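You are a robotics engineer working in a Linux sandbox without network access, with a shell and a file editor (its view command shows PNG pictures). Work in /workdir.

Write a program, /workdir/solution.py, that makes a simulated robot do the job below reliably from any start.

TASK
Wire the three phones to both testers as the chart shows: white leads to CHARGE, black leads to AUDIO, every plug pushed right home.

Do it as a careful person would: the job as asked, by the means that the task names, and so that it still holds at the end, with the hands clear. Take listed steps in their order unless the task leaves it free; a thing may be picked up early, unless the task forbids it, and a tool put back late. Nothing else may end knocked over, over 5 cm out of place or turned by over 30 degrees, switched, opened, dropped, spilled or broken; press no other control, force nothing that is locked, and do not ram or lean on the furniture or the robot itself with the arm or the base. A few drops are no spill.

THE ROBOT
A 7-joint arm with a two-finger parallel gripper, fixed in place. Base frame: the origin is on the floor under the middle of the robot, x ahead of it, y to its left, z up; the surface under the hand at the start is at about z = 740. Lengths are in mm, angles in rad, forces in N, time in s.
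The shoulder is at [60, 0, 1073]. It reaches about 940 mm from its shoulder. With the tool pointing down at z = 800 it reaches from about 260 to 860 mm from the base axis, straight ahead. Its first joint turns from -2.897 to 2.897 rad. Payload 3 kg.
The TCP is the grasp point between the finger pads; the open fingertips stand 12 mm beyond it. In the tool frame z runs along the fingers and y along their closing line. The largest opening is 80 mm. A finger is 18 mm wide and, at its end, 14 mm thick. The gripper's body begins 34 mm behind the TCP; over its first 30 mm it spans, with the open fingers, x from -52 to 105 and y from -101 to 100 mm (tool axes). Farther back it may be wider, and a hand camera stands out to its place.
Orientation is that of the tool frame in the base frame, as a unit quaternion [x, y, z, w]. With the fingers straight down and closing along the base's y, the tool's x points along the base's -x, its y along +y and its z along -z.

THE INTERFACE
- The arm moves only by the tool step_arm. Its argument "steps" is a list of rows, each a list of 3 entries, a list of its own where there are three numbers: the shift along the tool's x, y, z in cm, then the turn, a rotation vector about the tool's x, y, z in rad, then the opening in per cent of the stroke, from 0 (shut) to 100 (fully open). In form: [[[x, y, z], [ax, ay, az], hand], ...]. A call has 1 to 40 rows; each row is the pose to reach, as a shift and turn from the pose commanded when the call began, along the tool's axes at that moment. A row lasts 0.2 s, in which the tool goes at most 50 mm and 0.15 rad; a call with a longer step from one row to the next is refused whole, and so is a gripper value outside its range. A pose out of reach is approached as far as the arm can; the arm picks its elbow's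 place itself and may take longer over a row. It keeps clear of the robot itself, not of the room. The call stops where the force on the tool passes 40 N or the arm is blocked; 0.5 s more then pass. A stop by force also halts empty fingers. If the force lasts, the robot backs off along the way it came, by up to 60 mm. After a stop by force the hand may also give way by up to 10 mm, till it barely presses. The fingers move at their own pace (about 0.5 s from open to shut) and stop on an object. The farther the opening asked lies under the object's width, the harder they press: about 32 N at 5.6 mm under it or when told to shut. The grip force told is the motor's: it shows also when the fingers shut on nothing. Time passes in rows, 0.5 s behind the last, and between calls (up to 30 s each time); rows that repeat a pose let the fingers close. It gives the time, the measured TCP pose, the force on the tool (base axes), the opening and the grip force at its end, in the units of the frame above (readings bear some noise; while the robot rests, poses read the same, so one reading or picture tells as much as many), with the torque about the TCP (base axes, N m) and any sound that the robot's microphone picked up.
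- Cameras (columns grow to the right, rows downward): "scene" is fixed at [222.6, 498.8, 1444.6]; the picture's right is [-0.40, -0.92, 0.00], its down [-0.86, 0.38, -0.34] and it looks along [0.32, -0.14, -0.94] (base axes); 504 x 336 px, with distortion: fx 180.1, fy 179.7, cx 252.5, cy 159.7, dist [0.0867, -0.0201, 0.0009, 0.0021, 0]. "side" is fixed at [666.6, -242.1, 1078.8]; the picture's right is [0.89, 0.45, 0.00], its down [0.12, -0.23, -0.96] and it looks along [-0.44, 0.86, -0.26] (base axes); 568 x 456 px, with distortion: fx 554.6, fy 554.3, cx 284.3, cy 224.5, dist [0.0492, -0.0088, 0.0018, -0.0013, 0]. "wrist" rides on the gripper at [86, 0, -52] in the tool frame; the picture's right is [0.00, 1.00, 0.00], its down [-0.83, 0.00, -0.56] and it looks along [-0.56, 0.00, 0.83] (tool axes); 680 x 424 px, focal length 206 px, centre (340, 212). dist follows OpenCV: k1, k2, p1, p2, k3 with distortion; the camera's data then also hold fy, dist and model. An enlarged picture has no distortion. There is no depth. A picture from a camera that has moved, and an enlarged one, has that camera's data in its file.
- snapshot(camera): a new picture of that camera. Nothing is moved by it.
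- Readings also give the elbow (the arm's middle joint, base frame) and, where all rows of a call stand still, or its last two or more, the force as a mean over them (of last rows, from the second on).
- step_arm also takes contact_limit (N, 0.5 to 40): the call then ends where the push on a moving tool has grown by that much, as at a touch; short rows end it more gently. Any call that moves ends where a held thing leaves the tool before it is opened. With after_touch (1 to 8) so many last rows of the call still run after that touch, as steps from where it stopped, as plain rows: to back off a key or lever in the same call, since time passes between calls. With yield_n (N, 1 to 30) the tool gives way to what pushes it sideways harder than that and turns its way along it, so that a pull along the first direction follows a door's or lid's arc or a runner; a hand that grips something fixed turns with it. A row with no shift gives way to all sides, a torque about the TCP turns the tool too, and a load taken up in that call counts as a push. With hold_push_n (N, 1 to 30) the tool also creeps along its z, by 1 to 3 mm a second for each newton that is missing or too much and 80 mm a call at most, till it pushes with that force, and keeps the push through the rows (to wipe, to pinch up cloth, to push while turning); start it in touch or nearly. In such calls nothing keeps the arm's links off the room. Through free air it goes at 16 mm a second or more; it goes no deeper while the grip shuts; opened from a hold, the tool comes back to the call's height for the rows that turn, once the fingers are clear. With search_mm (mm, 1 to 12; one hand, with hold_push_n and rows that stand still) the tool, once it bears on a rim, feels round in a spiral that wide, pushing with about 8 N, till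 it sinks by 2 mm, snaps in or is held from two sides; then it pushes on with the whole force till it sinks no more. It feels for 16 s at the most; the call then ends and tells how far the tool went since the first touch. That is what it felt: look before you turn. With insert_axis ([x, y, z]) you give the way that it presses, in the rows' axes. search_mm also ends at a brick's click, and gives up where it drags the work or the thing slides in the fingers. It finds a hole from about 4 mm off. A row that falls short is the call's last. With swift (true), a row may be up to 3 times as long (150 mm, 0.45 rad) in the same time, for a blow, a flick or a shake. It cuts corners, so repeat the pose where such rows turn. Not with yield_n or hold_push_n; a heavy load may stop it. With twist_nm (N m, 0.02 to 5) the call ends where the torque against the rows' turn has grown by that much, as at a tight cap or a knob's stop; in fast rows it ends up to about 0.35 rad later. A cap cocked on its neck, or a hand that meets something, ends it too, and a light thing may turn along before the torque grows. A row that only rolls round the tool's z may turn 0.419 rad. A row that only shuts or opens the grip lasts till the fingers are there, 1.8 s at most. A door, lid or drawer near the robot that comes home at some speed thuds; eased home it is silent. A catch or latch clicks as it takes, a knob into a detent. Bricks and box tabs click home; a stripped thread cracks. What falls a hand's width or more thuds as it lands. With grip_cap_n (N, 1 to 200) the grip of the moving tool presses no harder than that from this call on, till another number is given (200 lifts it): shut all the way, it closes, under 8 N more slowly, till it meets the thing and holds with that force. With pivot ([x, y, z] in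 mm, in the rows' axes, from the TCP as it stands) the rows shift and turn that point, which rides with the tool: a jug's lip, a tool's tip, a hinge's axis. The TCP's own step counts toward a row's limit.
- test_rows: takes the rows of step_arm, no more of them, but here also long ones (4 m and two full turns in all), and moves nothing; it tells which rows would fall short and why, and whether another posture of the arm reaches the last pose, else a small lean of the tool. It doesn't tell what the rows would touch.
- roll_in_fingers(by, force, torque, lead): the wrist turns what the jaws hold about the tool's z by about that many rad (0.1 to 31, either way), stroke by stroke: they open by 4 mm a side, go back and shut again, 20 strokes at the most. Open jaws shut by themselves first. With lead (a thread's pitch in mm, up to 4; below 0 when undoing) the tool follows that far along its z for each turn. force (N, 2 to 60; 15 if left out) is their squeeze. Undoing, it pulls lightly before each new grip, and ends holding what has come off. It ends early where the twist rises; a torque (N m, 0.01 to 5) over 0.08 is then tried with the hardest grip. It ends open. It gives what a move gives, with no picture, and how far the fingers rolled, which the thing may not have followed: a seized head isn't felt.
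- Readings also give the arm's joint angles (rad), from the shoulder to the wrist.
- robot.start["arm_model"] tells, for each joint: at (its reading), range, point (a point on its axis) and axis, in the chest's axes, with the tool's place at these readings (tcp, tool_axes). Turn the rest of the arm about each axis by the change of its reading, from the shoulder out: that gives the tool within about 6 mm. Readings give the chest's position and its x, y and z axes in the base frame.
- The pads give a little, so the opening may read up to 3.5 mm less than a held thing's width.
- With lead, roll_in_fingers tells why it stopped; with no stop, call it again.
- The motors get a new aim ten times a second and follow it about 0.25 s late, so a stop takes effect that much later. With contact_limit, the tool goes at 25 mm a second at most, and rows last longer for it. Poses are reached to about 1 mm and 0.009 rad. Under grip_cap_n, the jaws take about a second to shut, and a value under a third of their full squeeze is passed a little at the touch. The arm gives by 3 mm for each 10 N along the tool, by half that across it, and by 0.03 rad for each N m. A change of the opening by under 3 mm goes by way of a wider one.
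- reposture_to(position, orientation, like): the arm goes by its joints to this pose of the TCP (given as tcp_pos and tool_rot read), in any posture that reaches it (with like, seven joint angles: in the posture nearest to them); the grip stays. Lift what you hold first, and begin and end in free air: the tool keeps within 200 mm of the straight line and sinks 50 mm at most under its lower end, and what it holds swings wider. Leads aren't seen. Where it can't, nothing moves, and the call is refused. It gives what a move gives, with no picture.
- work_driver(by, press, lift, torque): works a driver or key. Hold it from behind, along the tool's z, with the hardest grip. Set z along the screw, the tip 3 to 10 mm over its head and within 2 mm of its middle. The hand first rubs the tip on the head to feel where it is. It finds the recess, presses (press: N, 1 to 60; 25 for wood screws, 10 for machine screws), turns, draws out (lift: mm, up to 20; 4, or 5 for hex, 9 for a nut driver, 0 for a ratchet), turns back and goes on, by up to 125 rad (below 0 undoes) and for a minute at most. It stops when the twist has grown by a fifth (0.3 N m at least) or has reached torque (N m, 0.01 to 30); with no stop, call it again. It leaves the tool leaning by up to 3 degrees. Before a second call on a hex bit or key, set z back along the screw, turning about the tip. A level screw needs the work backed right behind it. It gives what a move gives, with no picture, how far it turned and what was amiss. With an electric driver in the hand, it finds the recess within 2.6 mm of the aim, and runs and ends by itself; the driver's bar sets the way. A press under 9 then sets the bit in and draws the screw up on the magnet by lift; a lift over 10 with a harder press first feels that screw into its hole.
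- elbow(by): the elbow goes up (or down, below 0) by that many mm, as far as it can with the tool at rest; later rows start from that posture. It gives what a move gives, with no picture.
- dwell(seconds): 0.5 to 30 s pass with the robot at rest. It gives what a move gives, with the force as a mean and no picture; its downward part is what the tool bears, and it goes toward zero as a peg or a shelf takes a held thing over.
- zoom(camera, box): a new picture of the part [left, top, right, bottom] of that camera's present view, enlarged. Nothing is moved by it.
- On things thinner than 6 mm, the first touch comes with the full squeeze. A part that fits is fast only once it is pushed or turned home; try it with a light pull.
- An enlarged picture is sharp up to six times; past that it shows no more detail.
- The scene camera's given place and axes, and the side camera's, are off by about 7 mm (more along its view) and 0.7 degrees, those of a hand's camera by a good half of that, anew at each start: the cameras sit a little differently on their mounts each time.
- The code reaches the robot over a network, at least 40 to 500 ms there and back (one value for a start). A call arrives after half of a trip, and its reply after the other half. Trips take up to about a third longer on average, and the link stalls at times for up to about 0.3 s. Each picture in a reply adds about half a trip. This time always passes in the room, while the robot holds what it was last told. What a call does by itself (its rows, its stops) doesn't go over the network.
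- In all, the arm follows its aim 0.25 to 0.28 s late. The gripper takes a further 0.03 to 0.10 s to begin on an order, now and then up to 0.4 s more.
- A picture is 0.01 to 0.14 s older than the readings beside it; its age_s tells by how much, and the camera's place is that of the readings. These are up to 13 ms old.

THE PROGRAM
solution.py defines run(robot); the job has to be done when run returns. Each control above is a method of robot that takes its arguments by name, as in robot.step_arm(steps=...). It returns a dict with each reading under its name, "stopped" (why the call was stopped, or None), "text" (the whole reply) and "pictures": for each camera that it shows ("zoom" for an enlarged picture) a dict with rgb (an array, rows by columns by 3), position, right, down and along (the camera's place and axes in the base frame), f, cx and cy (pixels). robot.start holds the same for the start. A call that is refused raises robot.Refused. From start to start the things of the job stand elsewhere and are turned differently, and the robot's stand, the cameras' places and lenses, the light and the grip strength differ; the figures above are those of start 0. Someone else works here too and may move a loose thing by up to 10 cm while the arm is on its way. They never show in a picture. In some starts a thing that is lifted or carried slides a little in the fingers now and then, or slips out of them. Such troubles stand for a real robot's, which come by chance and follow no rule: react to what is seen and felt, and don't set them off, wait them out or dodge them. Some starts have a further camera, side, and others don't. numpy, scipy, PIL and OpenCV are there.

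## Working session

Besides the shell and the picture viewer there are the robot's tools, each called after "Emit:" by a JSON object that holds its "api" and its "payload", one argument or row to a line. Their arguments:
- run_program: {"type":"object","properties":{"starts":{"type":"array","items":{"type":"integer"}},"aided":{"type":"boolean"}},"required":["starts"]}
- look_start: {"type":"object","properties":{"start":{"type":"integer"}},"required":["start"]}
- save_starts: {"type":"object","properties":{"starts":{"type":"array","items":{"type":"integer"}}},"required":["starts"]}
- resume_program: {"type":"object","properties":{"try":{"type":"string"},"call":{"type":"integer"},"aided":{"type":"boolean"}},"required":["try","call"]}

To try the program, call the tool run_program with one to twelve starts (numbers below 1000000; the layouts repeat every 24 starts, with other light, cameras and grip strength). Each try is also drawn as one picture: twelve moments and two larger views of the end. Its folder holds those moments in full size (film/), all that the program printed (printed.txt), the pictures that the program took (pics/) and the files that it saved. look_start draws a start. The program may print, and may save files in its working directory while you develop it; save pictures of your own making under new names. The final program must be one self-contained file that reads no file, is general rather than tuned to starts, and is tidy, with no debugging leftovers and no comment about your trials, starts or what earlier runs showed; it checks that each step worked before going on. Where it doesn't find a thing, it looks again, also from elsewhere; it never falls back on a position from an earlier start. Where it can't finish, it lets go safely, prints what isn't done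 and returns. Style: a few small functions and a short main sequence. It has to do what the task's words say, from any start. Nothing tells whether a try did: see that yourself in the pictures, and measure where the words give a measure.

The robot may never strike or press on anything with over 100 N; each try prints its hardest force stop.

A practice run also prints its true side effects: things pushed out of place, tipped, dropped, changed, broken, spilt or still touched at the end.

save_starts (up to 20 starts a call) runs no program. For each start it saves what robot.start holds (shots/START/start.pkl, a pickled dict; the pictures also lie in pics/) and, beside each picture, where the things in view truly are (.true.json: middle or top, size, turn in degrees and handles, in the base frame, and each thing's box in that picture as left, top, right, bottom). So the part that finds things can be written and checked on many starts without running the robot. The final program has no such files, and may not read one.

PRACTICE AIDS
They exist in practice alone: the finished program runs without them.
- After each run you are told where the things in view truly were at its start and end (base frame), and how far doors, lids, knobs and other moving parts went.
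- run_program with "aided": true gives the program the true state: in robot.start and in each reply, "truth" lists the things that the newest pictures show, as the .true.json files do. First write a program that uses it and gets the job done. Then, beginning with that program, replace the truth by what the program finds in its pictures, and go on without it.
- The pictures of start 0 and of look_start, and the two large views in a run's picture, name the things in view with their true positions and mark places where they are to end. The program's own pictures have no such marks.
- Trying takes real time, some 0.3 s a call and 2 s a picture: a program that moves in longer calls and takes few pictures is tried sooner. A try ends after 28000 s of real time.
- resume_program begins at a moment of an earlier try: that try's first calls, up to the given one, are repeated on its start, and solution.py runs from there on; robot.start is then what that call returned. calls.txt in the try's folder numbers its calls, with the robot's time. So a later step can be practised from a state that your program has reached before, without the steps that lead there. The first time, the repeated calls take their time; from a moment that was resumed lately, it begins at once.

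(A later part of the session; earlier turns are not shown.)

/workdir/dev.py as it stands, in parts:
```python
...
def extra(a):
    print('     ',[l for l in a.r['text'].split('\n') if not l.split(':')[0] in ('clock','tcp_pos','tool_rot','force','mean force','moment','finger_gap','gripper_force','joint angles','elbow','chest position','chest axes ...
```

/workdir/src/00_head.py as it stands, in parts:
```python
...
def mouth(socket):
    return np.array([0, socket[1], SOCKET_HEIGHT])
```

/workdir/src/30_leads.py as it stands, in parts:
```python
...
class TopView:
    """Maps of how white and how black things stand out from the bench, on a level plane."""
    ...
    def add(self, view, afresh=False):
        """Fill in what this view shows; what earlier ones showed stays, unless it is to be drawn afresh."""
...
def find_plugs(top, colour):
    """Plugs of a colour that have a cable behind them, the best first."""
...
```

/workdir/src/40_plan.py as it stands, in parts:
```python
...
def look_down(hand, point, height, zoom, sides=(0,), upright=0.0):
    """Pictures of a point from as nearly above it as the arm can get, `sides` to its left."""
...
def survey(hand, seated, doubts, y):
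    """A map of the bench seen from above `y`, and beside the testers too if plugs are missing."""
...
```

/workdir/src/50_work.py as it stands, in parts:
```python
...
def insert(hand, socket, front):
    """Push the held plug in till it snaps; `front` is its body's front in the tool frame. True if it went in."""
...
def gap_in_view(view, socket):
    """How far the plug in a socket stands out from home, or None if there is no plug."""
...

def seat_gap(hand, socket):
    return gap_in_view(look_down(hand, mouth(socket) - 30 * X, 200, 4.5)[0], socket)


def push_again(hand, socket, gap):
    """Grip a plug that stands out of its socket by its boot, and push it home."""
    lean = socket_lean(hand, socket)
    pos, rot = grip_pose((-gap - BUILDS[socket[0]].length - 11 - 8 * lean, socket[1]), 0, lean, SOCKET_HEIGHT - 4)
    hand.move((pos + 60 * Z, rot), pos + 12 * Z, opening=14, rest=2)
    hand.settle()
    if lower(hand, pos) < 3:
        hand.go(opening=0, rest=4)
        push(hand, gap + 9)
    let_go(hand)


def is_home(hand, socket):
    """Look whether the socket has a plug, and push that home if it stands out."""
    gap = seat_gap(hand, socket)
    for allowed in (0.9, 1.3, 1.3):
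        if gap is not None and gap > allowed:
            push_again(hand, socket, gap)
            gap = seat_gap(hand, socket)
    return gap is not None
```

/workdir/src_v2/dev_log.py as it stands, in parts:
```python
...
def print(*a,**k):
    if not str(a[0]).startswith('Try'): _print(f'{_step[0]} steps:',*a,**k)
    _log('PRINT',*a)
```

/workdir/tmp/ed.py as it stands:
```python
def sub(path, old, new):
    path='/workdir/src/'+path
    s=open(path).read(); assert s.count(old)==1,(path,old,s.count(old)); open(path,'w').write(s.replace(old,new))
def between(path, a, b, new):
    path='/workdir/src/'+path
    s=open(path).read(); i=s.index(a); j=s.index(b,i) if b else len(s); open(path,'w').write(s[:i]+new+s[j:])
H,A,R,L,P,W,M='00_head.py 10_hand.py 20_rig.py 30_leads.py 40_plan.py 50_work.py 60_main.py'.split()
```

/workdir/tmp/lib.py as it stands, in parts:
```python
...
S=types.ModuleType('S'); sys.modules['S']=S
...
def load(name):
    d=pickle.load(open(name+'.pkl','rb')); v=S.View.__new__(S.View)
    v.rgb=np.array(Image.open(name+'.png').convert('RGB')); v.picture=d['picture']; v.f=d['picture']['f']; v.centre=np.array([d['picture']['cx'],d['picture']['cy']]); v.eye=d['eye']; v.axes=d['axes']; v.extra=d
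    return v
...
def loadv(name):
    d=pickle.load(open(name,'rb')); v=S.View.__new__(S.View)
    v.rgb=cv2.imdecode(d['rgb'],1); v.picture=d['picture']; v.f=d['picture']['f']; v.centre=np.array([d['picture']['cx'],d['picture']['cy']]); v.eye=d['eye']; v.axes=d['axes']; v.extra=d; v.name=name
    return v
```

View /workdir/tmp/o.png

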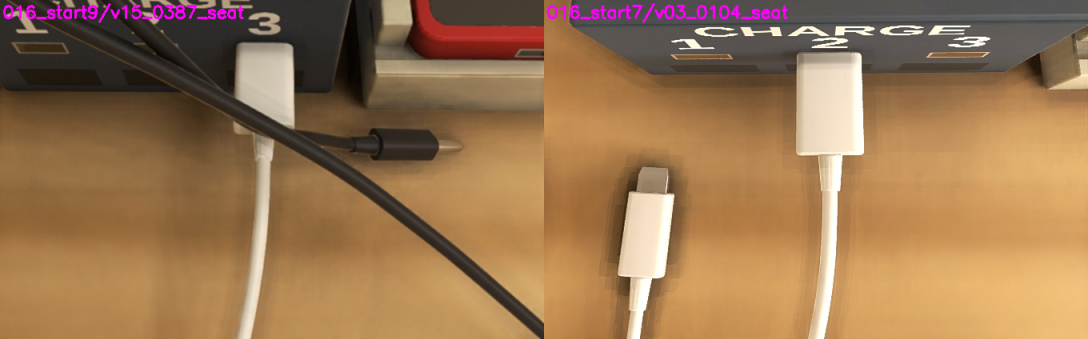

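```bash
cd /workdir/tmp && python3 - <<'EOF'
from ed import *
between(W,"def seat_gap","def push_again",'''def seat_gap(hand, socket):
    """The gap of a socket's plug; one that is not seen is sought from the sides too."""
    views = (look_down(hand, mouth(socket) - 30 * X, 200, 4.5, (side,))[0] for side in (0, 40, -40))
    return next((gap for gap in (gap_in_view(view, socket) for view in views) if gap is not None), None)


''')
sub(W,"for allowed in (0.9, 1.3, 1.3):","for allowed in (1.1, 1.4, 1.4):")
EOF
cat > surv.py <<'EOF'
import sys; sys.path.insert(0,'/workdir/tmp')
from cases import *
def fmt(e): return f'{e.kind[0]}({e.front[0]:.0f},{e.front[1]:.0f},{np.degrees(e.heading):.0f}|{e.score*100:.0f})'
def load_top(d,st):
    top=S.TopView((-400,-430),(150,430),1.0); T=[]
    for k,f in enumerate(sorted(glob.glob(f'{d}/v{st:02d}_*survey.pkl'))):
        v=loadv(f); top.add(v,afresh=k>=5); T+=v.extra['truth'] or []
    return top,T,pickle.load(open(f'{d}/f{st:02d}.pkl','rb'))
if __name__=='__main__':
  for d in sorted(glob.glob('/workdir/runs/'+sys.argv[1])):
    for st in range(1,40,int(sys.argv[2])):
        if not glob.glob(f'{d}/v{st:02d}_*survey.pkl'): continue
        top,T,fr=load_top(d,st); seated=fr[4]
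        found=[p for c in('white','black') for p in S.find_plugs(top,c) if p.score>0.3]
        out=[]
        for kind in S.BUILDS:
            due=sum(s[0]==kind and s not in seated for s in S.SOCKETS); L=[p for p in found if p.kind==kind]
            low=[p for p in L[:due] if p.score<0.7]
            if low or len(L)!=due: out.append(f'{kind} due {due}: '+' '.join(map(fmt,low))+(' MISSING' if len(L)<due else '')+(' extra '+' '.join(map(fmt,L[due:])) if L[due:] else ''))
        if out: print(d.split('start')[1],st,'; '.join(out))
EOF
time python3 surv.py '016_start*' 3
```

```text
1 1 jack due 6:  extra j(-206,-176,-37|45) j(-128,-179,17|39) j(-177,-150,-166|36) j(-189,-197,-166|36)
1 4 jack due 4:  extra j(-197,-177,-32|35) j(-150,-199,13|35) j(-221,-199,168|35)
1 7 jack due 4:  extra j(-219,-202,174|34) j(-114,-69,-19|34) j(-149,-198,13|33) j(-209,-168,-32|33)
1 10 jack due 3: j(12,-428,-9|62) extra j(-81,-424,-180|57) j(-23,-426,-6|52) j(-214,-179,-45|50) j(-168,-204,-4|43) j(-206,-200,174|41) j(-222,-194,166|38) j(-87,-166,155|31)
1 13 slim due 0:  extra s(-154,166,9|30); jack due 3:  extra j(-84,-424,-180|67) j(13,-428,-9|56) j(-23,-426,-6|50) j(-168,-204,-4|45) j(-207,-199,172|44) j(-215,-178,-45|41) j(-222,-194,166|41) j(-98,-160,150|40)
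1 16 slim due 0:  extra s(-155,166,9|30); jack due 3: j(-168,-306,-101|62) extra j(11,-428,-9|50) j(-23,-426,-6|49) j(-159,-196,2|37) j(-198,-197,-177|35) j(-211,-173,-45|34) j(-226,-187,161|31) j(-89,-165,155|31)
1 19 slim due 0:  extra s(-156,165,6|32); jack due 3: j(-86,-424,180|61) j(11,-428,-9|55) extra j(-98,-160,152|42) j(-26,-428,-9|41) j(-156,-196,2|37) j(-226,-189,163|32)
1 22 jack due 3: j(-24,-426,-6|52) j(11,-428,-9|50) extra j(-202,-196,178|40) j(-95,-165,155|37) j(-217,-194,174|34) j(-227,-159,133|33)
10 1 jack due 6:  extra j(-268,-245,161|40) j(-220,-257,163|39) j(-282,-238,155|38) j(-179,-266,-9|36) j(-230,-257,-17|35) j(-150,-273,161|34) j(-317,-157,161|30)
10 4 jack due 4: j(-50,-261,-17|68) extra j(1,-258,-6|41) j(-206,-259,-6|40) j(-155,-271,161|38) j(-167,-171,0|38) j(-245,-253,167|36) j(-282,-237,155|36) j(-314,-159,163|31) j(-149,-179,-26|30)
10 7 slim due 2:  extra s(3,262,13|39); jack due 3:  extra j(2,-258,-6|41) j(-261,-248,163|40) j(-203,-260,-6|40) j(-155,-271,161|37) j(-277,-239,155|36) j(-164,-227,-17|31) j(-175,-175,170|30)
10 10 slim due 2:  extra s(-108,211,-146|35) s(-5,216,-6|31); jack due 2:  extra j(-262,-248,163|46) j(2,-258,-4|44) j(-205,-260,-6|40) j(-282,-238,155|38) j(-178,-267,163|35) j(-146,-274,159|33) j(-218,-105,152|33)
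10 13 slim due 0:  extra s(-153,-384,-4|54) s(-127,161,-140|45) s(-6,218,-4|39) s(-6,182,-2|36); jack due 2:  extra j(-203,-260,-6|41) j(2,-258,-6|41) j(-152,-272,161|36) j(-280,-238,155|36) j(-259,-248,163|35) j(-218,-105,155|32)
11 1 jack due 6: j(-120,-215,-28|66) j(-272,-190,-19|62) extra j(-129,-252,-17|61) j(-276,-135,155|50) j(-245,-202,-22|44) j(-303,-127,163|43) j(-205,-167,-22|39)
11 4 jack due 5: j(-130,-255,-28|68) j(-267,-189,-15|64) extra j(-115,-218,-17|61) j(-303,-178,161|61) j(-256,-151,-28|53) j(-308,-128,161|39) j(-240,-194,90|33) j(-181,-230,-142|32) j(-228,-170,-131|31)
11 7 jack due 4: j(-130,-254,-32|69) extra j(-253,-186,-13|65) j(-114,-220,-21|63) j(-307,-172,163|52) j(-325,-163,155|50) j(-228,-162,-28|50) j(-167,-220,2|49) j(-240,-155,-28|47) j(-253,-374,180|36) j(-203,-180,-159|36) j(-98,-424,-180|33) j(-216,-199,151|33)
11 10 jack due 4: j(-130,-254,-34|69) extra j(-252,-186,-13|65) j(-114,-221,-23|64) j(-229,-161,-28|55) j(-297,-175,165|53) j(-168,-220,2|52) j(-99,-424,-177|51) j(-328,-162,155|50) j(-211,-202,-19|49) j(-201,-179,-159|38) j(-207,-221,-177|34)
11 13 slim due 2:  extra s(-117,202,17|53) s(-181,192,-180|42) s(-239,114,-71|35); jack due 2: j(-130,-254,-34|69) j(-240,-188,-15|62) extra j(-116,-222,-28|59) j(-235,-158,-30|52) j(-327,-162,157|50) j(-309,-170,163|50) j(-166,-219,2|49) j(-2,-256,-6|44) j(-158,-163,19|43) j(-210,-200,-19|40)
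11 16 jack due 2:  extra j(14,-428,-9|60) j(-212,-201,-22|43) j(-268,-182,163|42) j(-228,-194,-17|42) j(-193,-181,-28|36)
11 19 jack due 2:  extra j(14,-428,-9|67) j(-203,-205,-22|40) j(-255,-185,161|39) j(-170,-221,0|39) j(-1,-425,0|36) j(-274,-179,161|34) j(-191,-180,-23|33)
11 22 jack due 2:  extra j(14,-428,-9|74) j(-210,-202,-22|44) j(-225,-195,-17|41) j(1,-425,0|40) j(-272,-181,163|38) j(-191,-180,-23|37)
12 1 slim due 3:  extra s(-253,83,170|37) s(-241,127,6|36) s(-139,97,161|33); jack due 6:  extra j(-266,-373,-180|42) j(-273,-318,-175|38) j(-160,-373,178|34)
12 4 jack due 4:  extra j(-265,-375,-180|39) j(-275,-317,-178|37) j(-87,-373,2|36) j(-217,-174,167|31)
12 7 wide due 2:  extra w(-83,123,-19|71) w(-202,144,-180|45) w(-138,141,163|37); slim due 2: s(-153,143,9|43) extra s(-223,142,172|42); jack due 3: j(-217,-176,159|66) extra j(-255,-374,180|45) j(-169,-180,-2|45) j(-182,-269,163|38) j(-216,-245,144|37) j(-86,-372,5|32)
12 10 wide due 2:  extra w(-201,144,-180|44) w(-139,140,168|32); slim due 2: s(-83,121,-22|64) extra s(-156,143,9|30); jack due 2:  extra j(-225,-176,177|63) j(-209,-251,148|52) j(-105,-276,2|52) j(-157,-275,177|47) j(-153,-276,-17|42) j(-167,-178,0|41) j(-211,-130,-176|39) j(-105,-210,-13|37)
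12 13 wide due 1:  extra w(-212,134,-178|35); slim due 1:  extra s(-147,139,9|53) s(-174,145,5|51) s(4,263,15|40) s(-6,186,-9|38) s(-225,143,166|36); jack due 2:  extra j(-172,-272,-28|38) j(-219,-243,144|38) j(-115,-278,-170|35) j(-4,-255,-9|34)
12 16 wide due 1:  extra w(-100,252,65|71); slim due 1:  extra s(-198,140,-157|49) s(-6,181,2|41) s(-152,172,-135|37); jack due 2: j(-217,-175,159|68) extra j(-172,-273,-28|38) j(-221,-240,142|38) j(-85,-373,2|35) j(-112,-277,-170|34) j(-136,-278,-6|33) j(-4,-255,-9|32) j(-100,-211,-15|31)
12 19 slim due 0:  extra s(-120,108,34|59) s(-144,68,140|33) s(-153,77,-133|32); jack due 2:  extra j(-259,-375,-180|41) j(-184,-267,163|40) j(-221,-241,142|38) j(-187,-266,-34|36) j(-3,-255,-9|34) j(-101,-211,-15|31)
12 22 wide due 2:  extra w(-110,118,37|35); slim due 0:  extra s(-120,108,34|58) s(-153,77,-133|32) s(-134,50,-60|31); jack due 2:  extra j(-219,-243,144|38) j(-263,-375,-180|37) j(-197,-263,161|37) j(-112,-277,-170|36) j(-2,-254,-6|34) j(-149,-277,-180|34) j(-89,-373,2|33) j(-101,-211,-15|30)
2 1 jack due 6:  extra j(-212,-374,5|45)
2 4 jack due 5:  extra j(-230,-206,170|35) j(-86,-290,11|35) j(2,-258,-4|34)
2 7 slim due 1:  extra s(-5,186,2|34) s(-5,217,2|33); jack due 4:  extra j(-226,-374,174|73) j(-204,-150,166|46) j(0,-258,-5|30)
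2 10 slim due 1:  extra s(-176,-384,-5|37) s(-6,218,2|34); jack due 1:  extra j(-227,-241,-168|30)
2 13 slim due 0:  extra s(-275,-386,-172|60) s(-167,153,15|41) s(-184,95,148|41); jack due 0:  extra j(-93,-424,-180|85) j(15,-428,-9|67) j(-73,-424,-180|46) j(-23,-426,-6|38) j(-43,-165,-64|31)
3 1 jack due 6:  extra j(-295,-42,90|45) j(-232,-35,-15|35) j(-243,-82,0|35) j(-291,-78,142|33) j(-167,-64,9|31)
3 4 slim due 2:  extra s(-203,165,172|48) s(-153,117,163|35) s(-6,180,-4|31) s(-226,120,177|30); jack due 5:  extra j(-245,-79,-5|38) j(-225,-33,-15|36) j(-188,-61,159|32)
3 7 slim due 2:  extra s(-207,166,172|48) s(-7,186,2|35) s(-154,117,163|34); jack due 3: j(-146,-157,-15|62) j(-77,-148,11|59) extra j(-199,-141,166|59) j(-161,-155,-26|51) j(-101,-191,-45|39) j(-124,-166,133|38)
3 10 wide due 2:  extra w(-161,109,-2|44) w(-121,110,4|37) w(-188,148,-146|35); slim due 1:  extra s(-273,-386,-172|53) s(-141,163,177|51) s(-184,160,15|43) s(-218,116,166|42) s(-179,111,-2|42) s(-230,119,166|39) s(-156,162,11|37); jack due 3:  extra j(-56,-174,22|69) j(-75,-183,-9|56) j(-198,-138,157|55) j(-22,-426,-6|37) j(-140,-157,140|32) j(-212,-127,144|31)
3 13 wide due 2:  extra w(-206,160,-177|34); slim due 1:  extra s(-132,164,174|41) s(-219,117,163|37) s(-179,152,-144|35); jack due 3: j(13,-428,-9|69) j(-41,-219,-28|62) j(-60,-177,19|60) extra j(-192,-133,155|59) j(-21,-426,-6|51) j(-138,-159,-26|50) j(-71,-423,177|33) j(-210,-120,144|33)
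3 16 slim due 1:  extra s(-6,223,6|62) s(-122,205,-170|35); jack due 3: j(-66,-233,-32|68) j(-184,-135,140|51)
3 19 wide due 1:  extra w(-135,38,151|35); slim due 0:  extra s(-123,29,161|72) s(-273,-385,-174|51) s(-19,187,15|41) s(-164,43,157|39) s(-102,31,120|39) s(-92,142,-131|39) s(-114,144,50|36) s(-63,167,34|35); jack due 3:  extra j(-84,-424,180|76) j(17,-428,-9|62) j(-21,-426,-6|46) j(-168,-151,-43|45)
3 22 wide due 1:  extra w(-137,39,150|37) w(-170,39,168|36); slim due 0:  extra s(-125,30,161|77) s(-273,-385,-174|50) s(-103,32,120|42) s(-98,140,-133|40) s(-119,141,52|40) s(-21,187,15|36) s(-18,15,0|31); jack due 1: j(16,-428,-9|69) extra j(-84,-424,-180|67) j(-21,-426,-6|53) j(-67,-425,-177|40) j(-135,-141,135|37) j(-100,-171,-41|36) j(-56,-190,-21|31)
4 1 slim due 3:  extra s(-274,-384,-174|54) s(-164,-382,-2|47); jack due 6:  extra j(-325,-225,159|32)
4 4 jack due 5:  extra j(-257,-192,163|34) j(-325,-225,161|34) j(-184,-210,176|32)
4 7 slim due 3:  extra s(-274,-385,-172|50) s(-164,-382,-4|48); jack due 3:  extra j(12,-427,-6|73) j(-97,-425,-177|50) j(-196,-129,-177|36) j(-191,-179,-180|34) j(-117,-182,-5|32)
4 10 jack due 2:  extra j(-72,-24,0|77) j(14,-427,-6|69) j(-161,-64,-180|54) j(-82,-424,-178|45) j(-222,-173,167|39) j(-170,-179,-2|38) j(-191,-128,-178|37) j(-25,-425,-6|30)
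4 13 slim due 3:  extra s(-169,-383,-6|39); jack due 0:  extra j(-152,-127,2|58) j(-188,-125,172|56) j(-142,-123,-178|47) j(-114,-142,-26|33)
4 16 slim due 3:  extra s(-165,-383,-5|62) s(-273,-385,-174|58) s(-146,196,0|39) s(-120,191,-13|35); jack due 0:  extra j(-188,-125,172|52) j(-149,-127,2|52) j(-143,-124,-177|44) j(-114,-142,-26|30)
4 19 jack due 0:  extra j(-99,-425,-177|73) j(-131,-122,4|65) j(12,-427,-6|59) j(-84,-425,-177|52) j(-191,-125,-178|46) j(-23,-426,-7|40) j(-57,-159,11|36) j(-227,-167,166|31) j(-113,-146,-30|30)
4 22 slim due 2:  extra s(-159,-383,-5|62) s(-273,-385,-174|53) s(5,262,15|38) s(-6,215,6|31); jack due 0:  extra j(-150,-127,2|55) j(-188,-127,176|41) j(-140,-123,-180|41)
5 1 jack due 6:  extra j(12,-428,-9|80) j(0,-425,0|70) j(-97,-424,-177|62)
5 4 slim due 3:  extra s(-198,171,159|38) s(-218,180,155|36); jack due 6:  extra j(11,-427,-6|70) j(-92,-423,-180|60)
5 7 slim due 1:  extra s(-6,186,0|47) s(-150,198,161|44) s(-189,154,-144|36) s(-171,165,-155|32); jack due 6:  extra j(14,-428,-9|79) j(2,-425,-2|69) j(-92,-423,-178|58)
5 10 slim due 1:  extra s(-150,198,161|43) s(-6,187,0|38) s(-189,153,-144|36) s(-153,172,19|30); jack due 4:  extra j(12,-428,-9|80) j(-94,-424,-177|60)
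5 13 wide due 1: w(-146,173,-123|37); slim due 1:  extra s(-46,137,4|78) s(-180,153,-26|36) s(-170,166,-157|30); jack due 3: j(-101,-260,64|64) extra j(-93,-424,-177|61) j(-184,-91,166|36)
5 16 wide due 1: w(-146,173,-123|37); slim due 1:  extra s(-46,137,4|77) s(-130,192,-11|40) s(-180,152,-28|37); jack due 4: j(-89,-423,-180|68) j(12,-428,-9|65) j(-101,-261,64|63) extra j(-184,-91,166|37)
5 19 wide due 1: w(-146,173,-123|36); slim due 1:  extra s(-46,137,4|77) s(-130,192,-11|40) s(-181,152,-28|37); jack due 4: j(-90,-423,180|58) j(-100,-259,64|55) extra j(-184,-91,166|38) j(-93,-154,144|31)
5 22 wide due 1:  MISSING; slim due 1:  extra s(-83,135,152|54) s(-128,196,-6|54) s(-201,165,142|40) s(-186,153,-152|38); jack due 4: j(14,-428,-9|68) j(-155,-241,60|55) extra j(-84,-423,-180|43)
6 1 jack due 6: j(-144,-180,-167|46) extra j(-179,-193,-170|33)
6 4 wide due 2: w(-58,51,0|63); jack due 5:  extra j(-281,-183,174|31)
6 7 jack due 5: j(14,-428,-9|46) extra j(2,-425,0|32) j(-280,-184,174|32)
6 10 slim due 2: s(-72,193,-37|68); jack due 3: j(-208,-135,155|49) extra j(-91,-194,-38|49)
6 13 jack due 3: j(-102,-172,144|67) extra j(-203,-132,155|59) j(-107,-186,-54|46) j(-68,-193,-28|42) j(14,-428,-11|41) j(-133,-167,176|38) j(-280,-184,179|35) j(-178,-82,127|34) j(-260,-185,-176|34)
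6 16 slim due 2:  extra s(-66,179,-62|36); jack due 3: j(-102,-172,144|68) extra j(-199,-134,157|52) j(15,-427,-11|49) j(-67,-193,-28|48) j(-130,-167,166|45) j(-264,-375,-180|42) j(-133,-58,30|41) j(-147,-133,-180|32) j(-281,-183,175|31)
6 19 jack due 3:  extra j(-102,-173,146|64) j(-170,-77,-146|46) j(-198,-135,159|43) j(-136,-56,34|43) j(-66,-194,-28|41)
6 22 jack due 3: j(-187,-134,168|64) extra j(16,-427,-11|59) j(-106,-132,2|52) j(-101,-164,5|52) j(-276,-184,178|36)
7 1 jack due 6:  extra j(-111,-344,180|41) j(-17,-299,0|40) j(-10,-340,2|38) j(-215,-152,26|38) j(-185,-350,-180|35) j(-161,-350,-174|33) j(-124,-346,-176|33) j(-221,-108,-2|33) j(-178,-119,174|31)
7 4 wide due 2:  extra w(-170,260,170|33); slim due 3:  extra s(-152,-383,-5|49) s(-124,244,-26|44); jack due 4: j(-86,-424,-180|63) j(-155,-179,-32|62) extra j(13,-428,-9|61) j(-46,-164,28|59) j(-203,-151,153|48) j(-127,-189,-19|46) j(-26,-426,-6|38) j(-185,-350,180|35) j(-212,-138,133|35) j(-104,-192,17|33)
7 7 slim due 1:  extra s(-6,216,0|33) s(-6,181,-4|33) s(-77,179,15|31); jack due 4: j(-157,-178,-32|61) extra j(-55,-171,15|59) j(-196,-153,148|54) j(-126,-190,-22|46) j(-16,-299,0|40) j(-113,-344,180|39) j(-212,-138,133|39) j(-94,-343,177|39) j(2,-257,-6|36) j(-186,-349,176|35) j(-162,-350,-174|33)
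7 10 slim due 0:  extra s(3,262,15|41) s(-6,214,4|37) s(-165,159,-163|33) s(-74,180,15|32); jack due 4: j(-156,-178,-32|63) extra j(-195,-154,150|59) j(-38,-152,37|58) j(-127,-189,-19|50) j(-212,-138,133|40) j(-105,-344,180|40) j(-4,-340,2|40) j(-167,-351,-176|37) j(-20,-300,0|36) j(1,-259,-9|35) j(-187,-349,176|32) j(-62,-342,5|32) j(-103,-192,17|31) j(-109,-374,174|31)
7 13 slim due 0:  extra s(4,262,13|41) s(-6,181,-4|33) s(-75,179,15|33) s(-166,159,-163|32) s(-6,215,5|30); jack due 3:  extra j(-172,-350,-180|40) j(-109,-344,180|39) j(-7,-340,2|38) j(-184,-350,-180|35) j(-23,-302,0|33)
7 16 slim due 0:  extra s(3,262,13|40) s(-166,159,-163|33) s(-6,181,-4|32) s(-74,180,15|31); jack due 2:  extra j(-184,-373,4|49) j(-149,-290,-162|39)
7 19 slim due 0:  extra s(3,262,13|40) s(-158,-383,-5|37) s(-75,179,15|31) s(-164,160,-163|30) s(-6,181,-5|30); jack due 1:  extra j(-107,-128,6|45) j(-161,-138,-167|44) j(-139,-311,9|40) j(-192,-314,176|34)
7 22 slim due 0:  extra s(3,262,13|40) s(-5,181,-4|34) s(-166,159,-163|32); jack due 1: j(-120,-140,101|64) extra j(-124,-125,101|46) j(-190,-315,-175|33)
8 1 jack due 6: j(18,-283,-22|70) extra j(-45,-306,-19|45) j(-127,-281,-9|43) j(-202,-258,155|41) j(-267,-377,-180|40) j(19,-377,0|37) j(-97,-288,161|34) j(-201,-126,-2|33) j(-326,-161,168|31)
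8 4 slim due 2:  extra s(-205,6,-152|48) s(-234,29,-109|37); jack due 4: j(18,-282,-17|69) extra j(-51,-303,-17|44) j(-265,-376,-180|39) j(-190,-163,176|39) j(-193,-263,161|39) j(-114,-284,-9|38) j(20,-377,0|38) j(2,-258,-6|35) j(-96,-244,159|34)
8 7 wide due 2:  extra w(-191,29,-155|30); jack due 2: j(17,-281,-17|66) extra j(-103,-287,161|42) j(-128,-281,-9|41) j(1,-258,-4|40) j(-268,-377,-180|39) j(16,-377,0|39) j(-189,-265,163|38) j(-154,-225,159|34) j(-35,-264,-17|33)
8 10 jack due 2: j(14,-279,-15|69) extra j(-266,-376,-180|44) j(-194,-262,159|41) j(19,-376,0|41) j(-105,-286,-9|40) j(-93,-289,-9|39) j(1,-257,-4|38) j(-135,-279,-9|37) j(-77,-251,-15|34)
8 13 jack due 2: j(16,-281,-17|69) extra j(-266,-376,-180|43) j(-109,-285,159|41) j(-202,-258,155|40) j(-130,-280,-9|37) j(17,-376,0|37) j(1,-257,-4|37) j(-191,-264,161|37) j(-42,-307,-19|36) j(-151,-226,157|35) j(-86,-376,2|32)
8 16 slim due 1:  extra s(-128,18,30|36); jack due 2:  extra j(-97,-424,-180|84) j(-84,-424,-180|70) j(15,-428,-9|60) j(-25,-426,-6|35)
8 19 wide due 2:  extra w(-135,18,22|34); jack due 2:  extra j(-96,-424,-180|75) j(14,-428,-9|62) j(-79,-424,-180|56) j(-24,-426,-6|54) j(-131,-319,-174|41) j(-180,-343,22|38) j(-224,-358,-165|33) j(-172,-101,22|33) j(-214,-109,155|33)
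8 22 jack due 1:  extra j(-12,-301,-62|88) j(14,-428,-9|65) j(-269,-377,-180|42) j(-25,-426,-6|36) j(-148,-86,-127|34)
9 1 jack due 6:  extra j(-269,-145,-157|34) j(-267,-175,172|33)
9 4 jack due 3: j(-206,-143,170|59) extra j(-145,-154,-6|58)
9 10 jack due 0:  extra j(-166,-57,-151|59) j(-183,-71,-142|45) j(-141,-156,144|41)
9 16 wide due 2: w(9,318,-4|47); slim due 2: s(6,277,2|51) MISSING; jack due 3: j(-134,12,-120|66) extra j(11,369,71|61) j(-43,272,-125|58) j(-102,-247,-138|55) j(67,352,45|53) j(-132,115,77|53) j(-108,-158,174|52) j(-69,253,-140|51) j(-119,125,166|47) j(-145,-159,-17|44) j(150,378,9|43) j(-103,231,-138|41) j(-5,-195,19|39) j(-181,-97,13|36) j(48,429,62|36) j(31,396,52|36) j(-191,-149,172|32) j(-6,326,-107|31)
9 19 wide due 2:  MISSING; slim due 2: s(-106,73,-43|40); jack due 3:  extra j(-7,-229,32|76) j(-127,96,109|75) j(7,368,65|67) j(2,-425,0|67) j(18,336,32|66) j(-107,260,-148|64) j(134,377,11|60) j(99,370,23|54) j(-10,321,34|53) j(-43,83,6|50) j(-121,56,-146|48) j(-46,294,-135|48) j(-10,49,-45|47) j(-108,126,140|37)
9 22 wide due 2: w(-43,312,-28|52); jack due 3:  extra j(-104,-178,-177|74) j(13,-428,-9|74) j(-9,373,66|73) j(148,373,5|69) j(123,371,19|61) j(-124,-33,28|61) j(95,365,26|59) j(-39,16,2|57) j(-44,297,-112|51) j(-63,-153,-19|49) j(-100,-144,174|46) j(-62,73,114|44) j(47,420,176|42) j(-90,-424,-178|39) j(47,346,-163|37) j(-160,-48,-161|35) j(-5,-163,11|31)
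real	4m12.546s
user	4m16.876s
sys	0m2.334s
```

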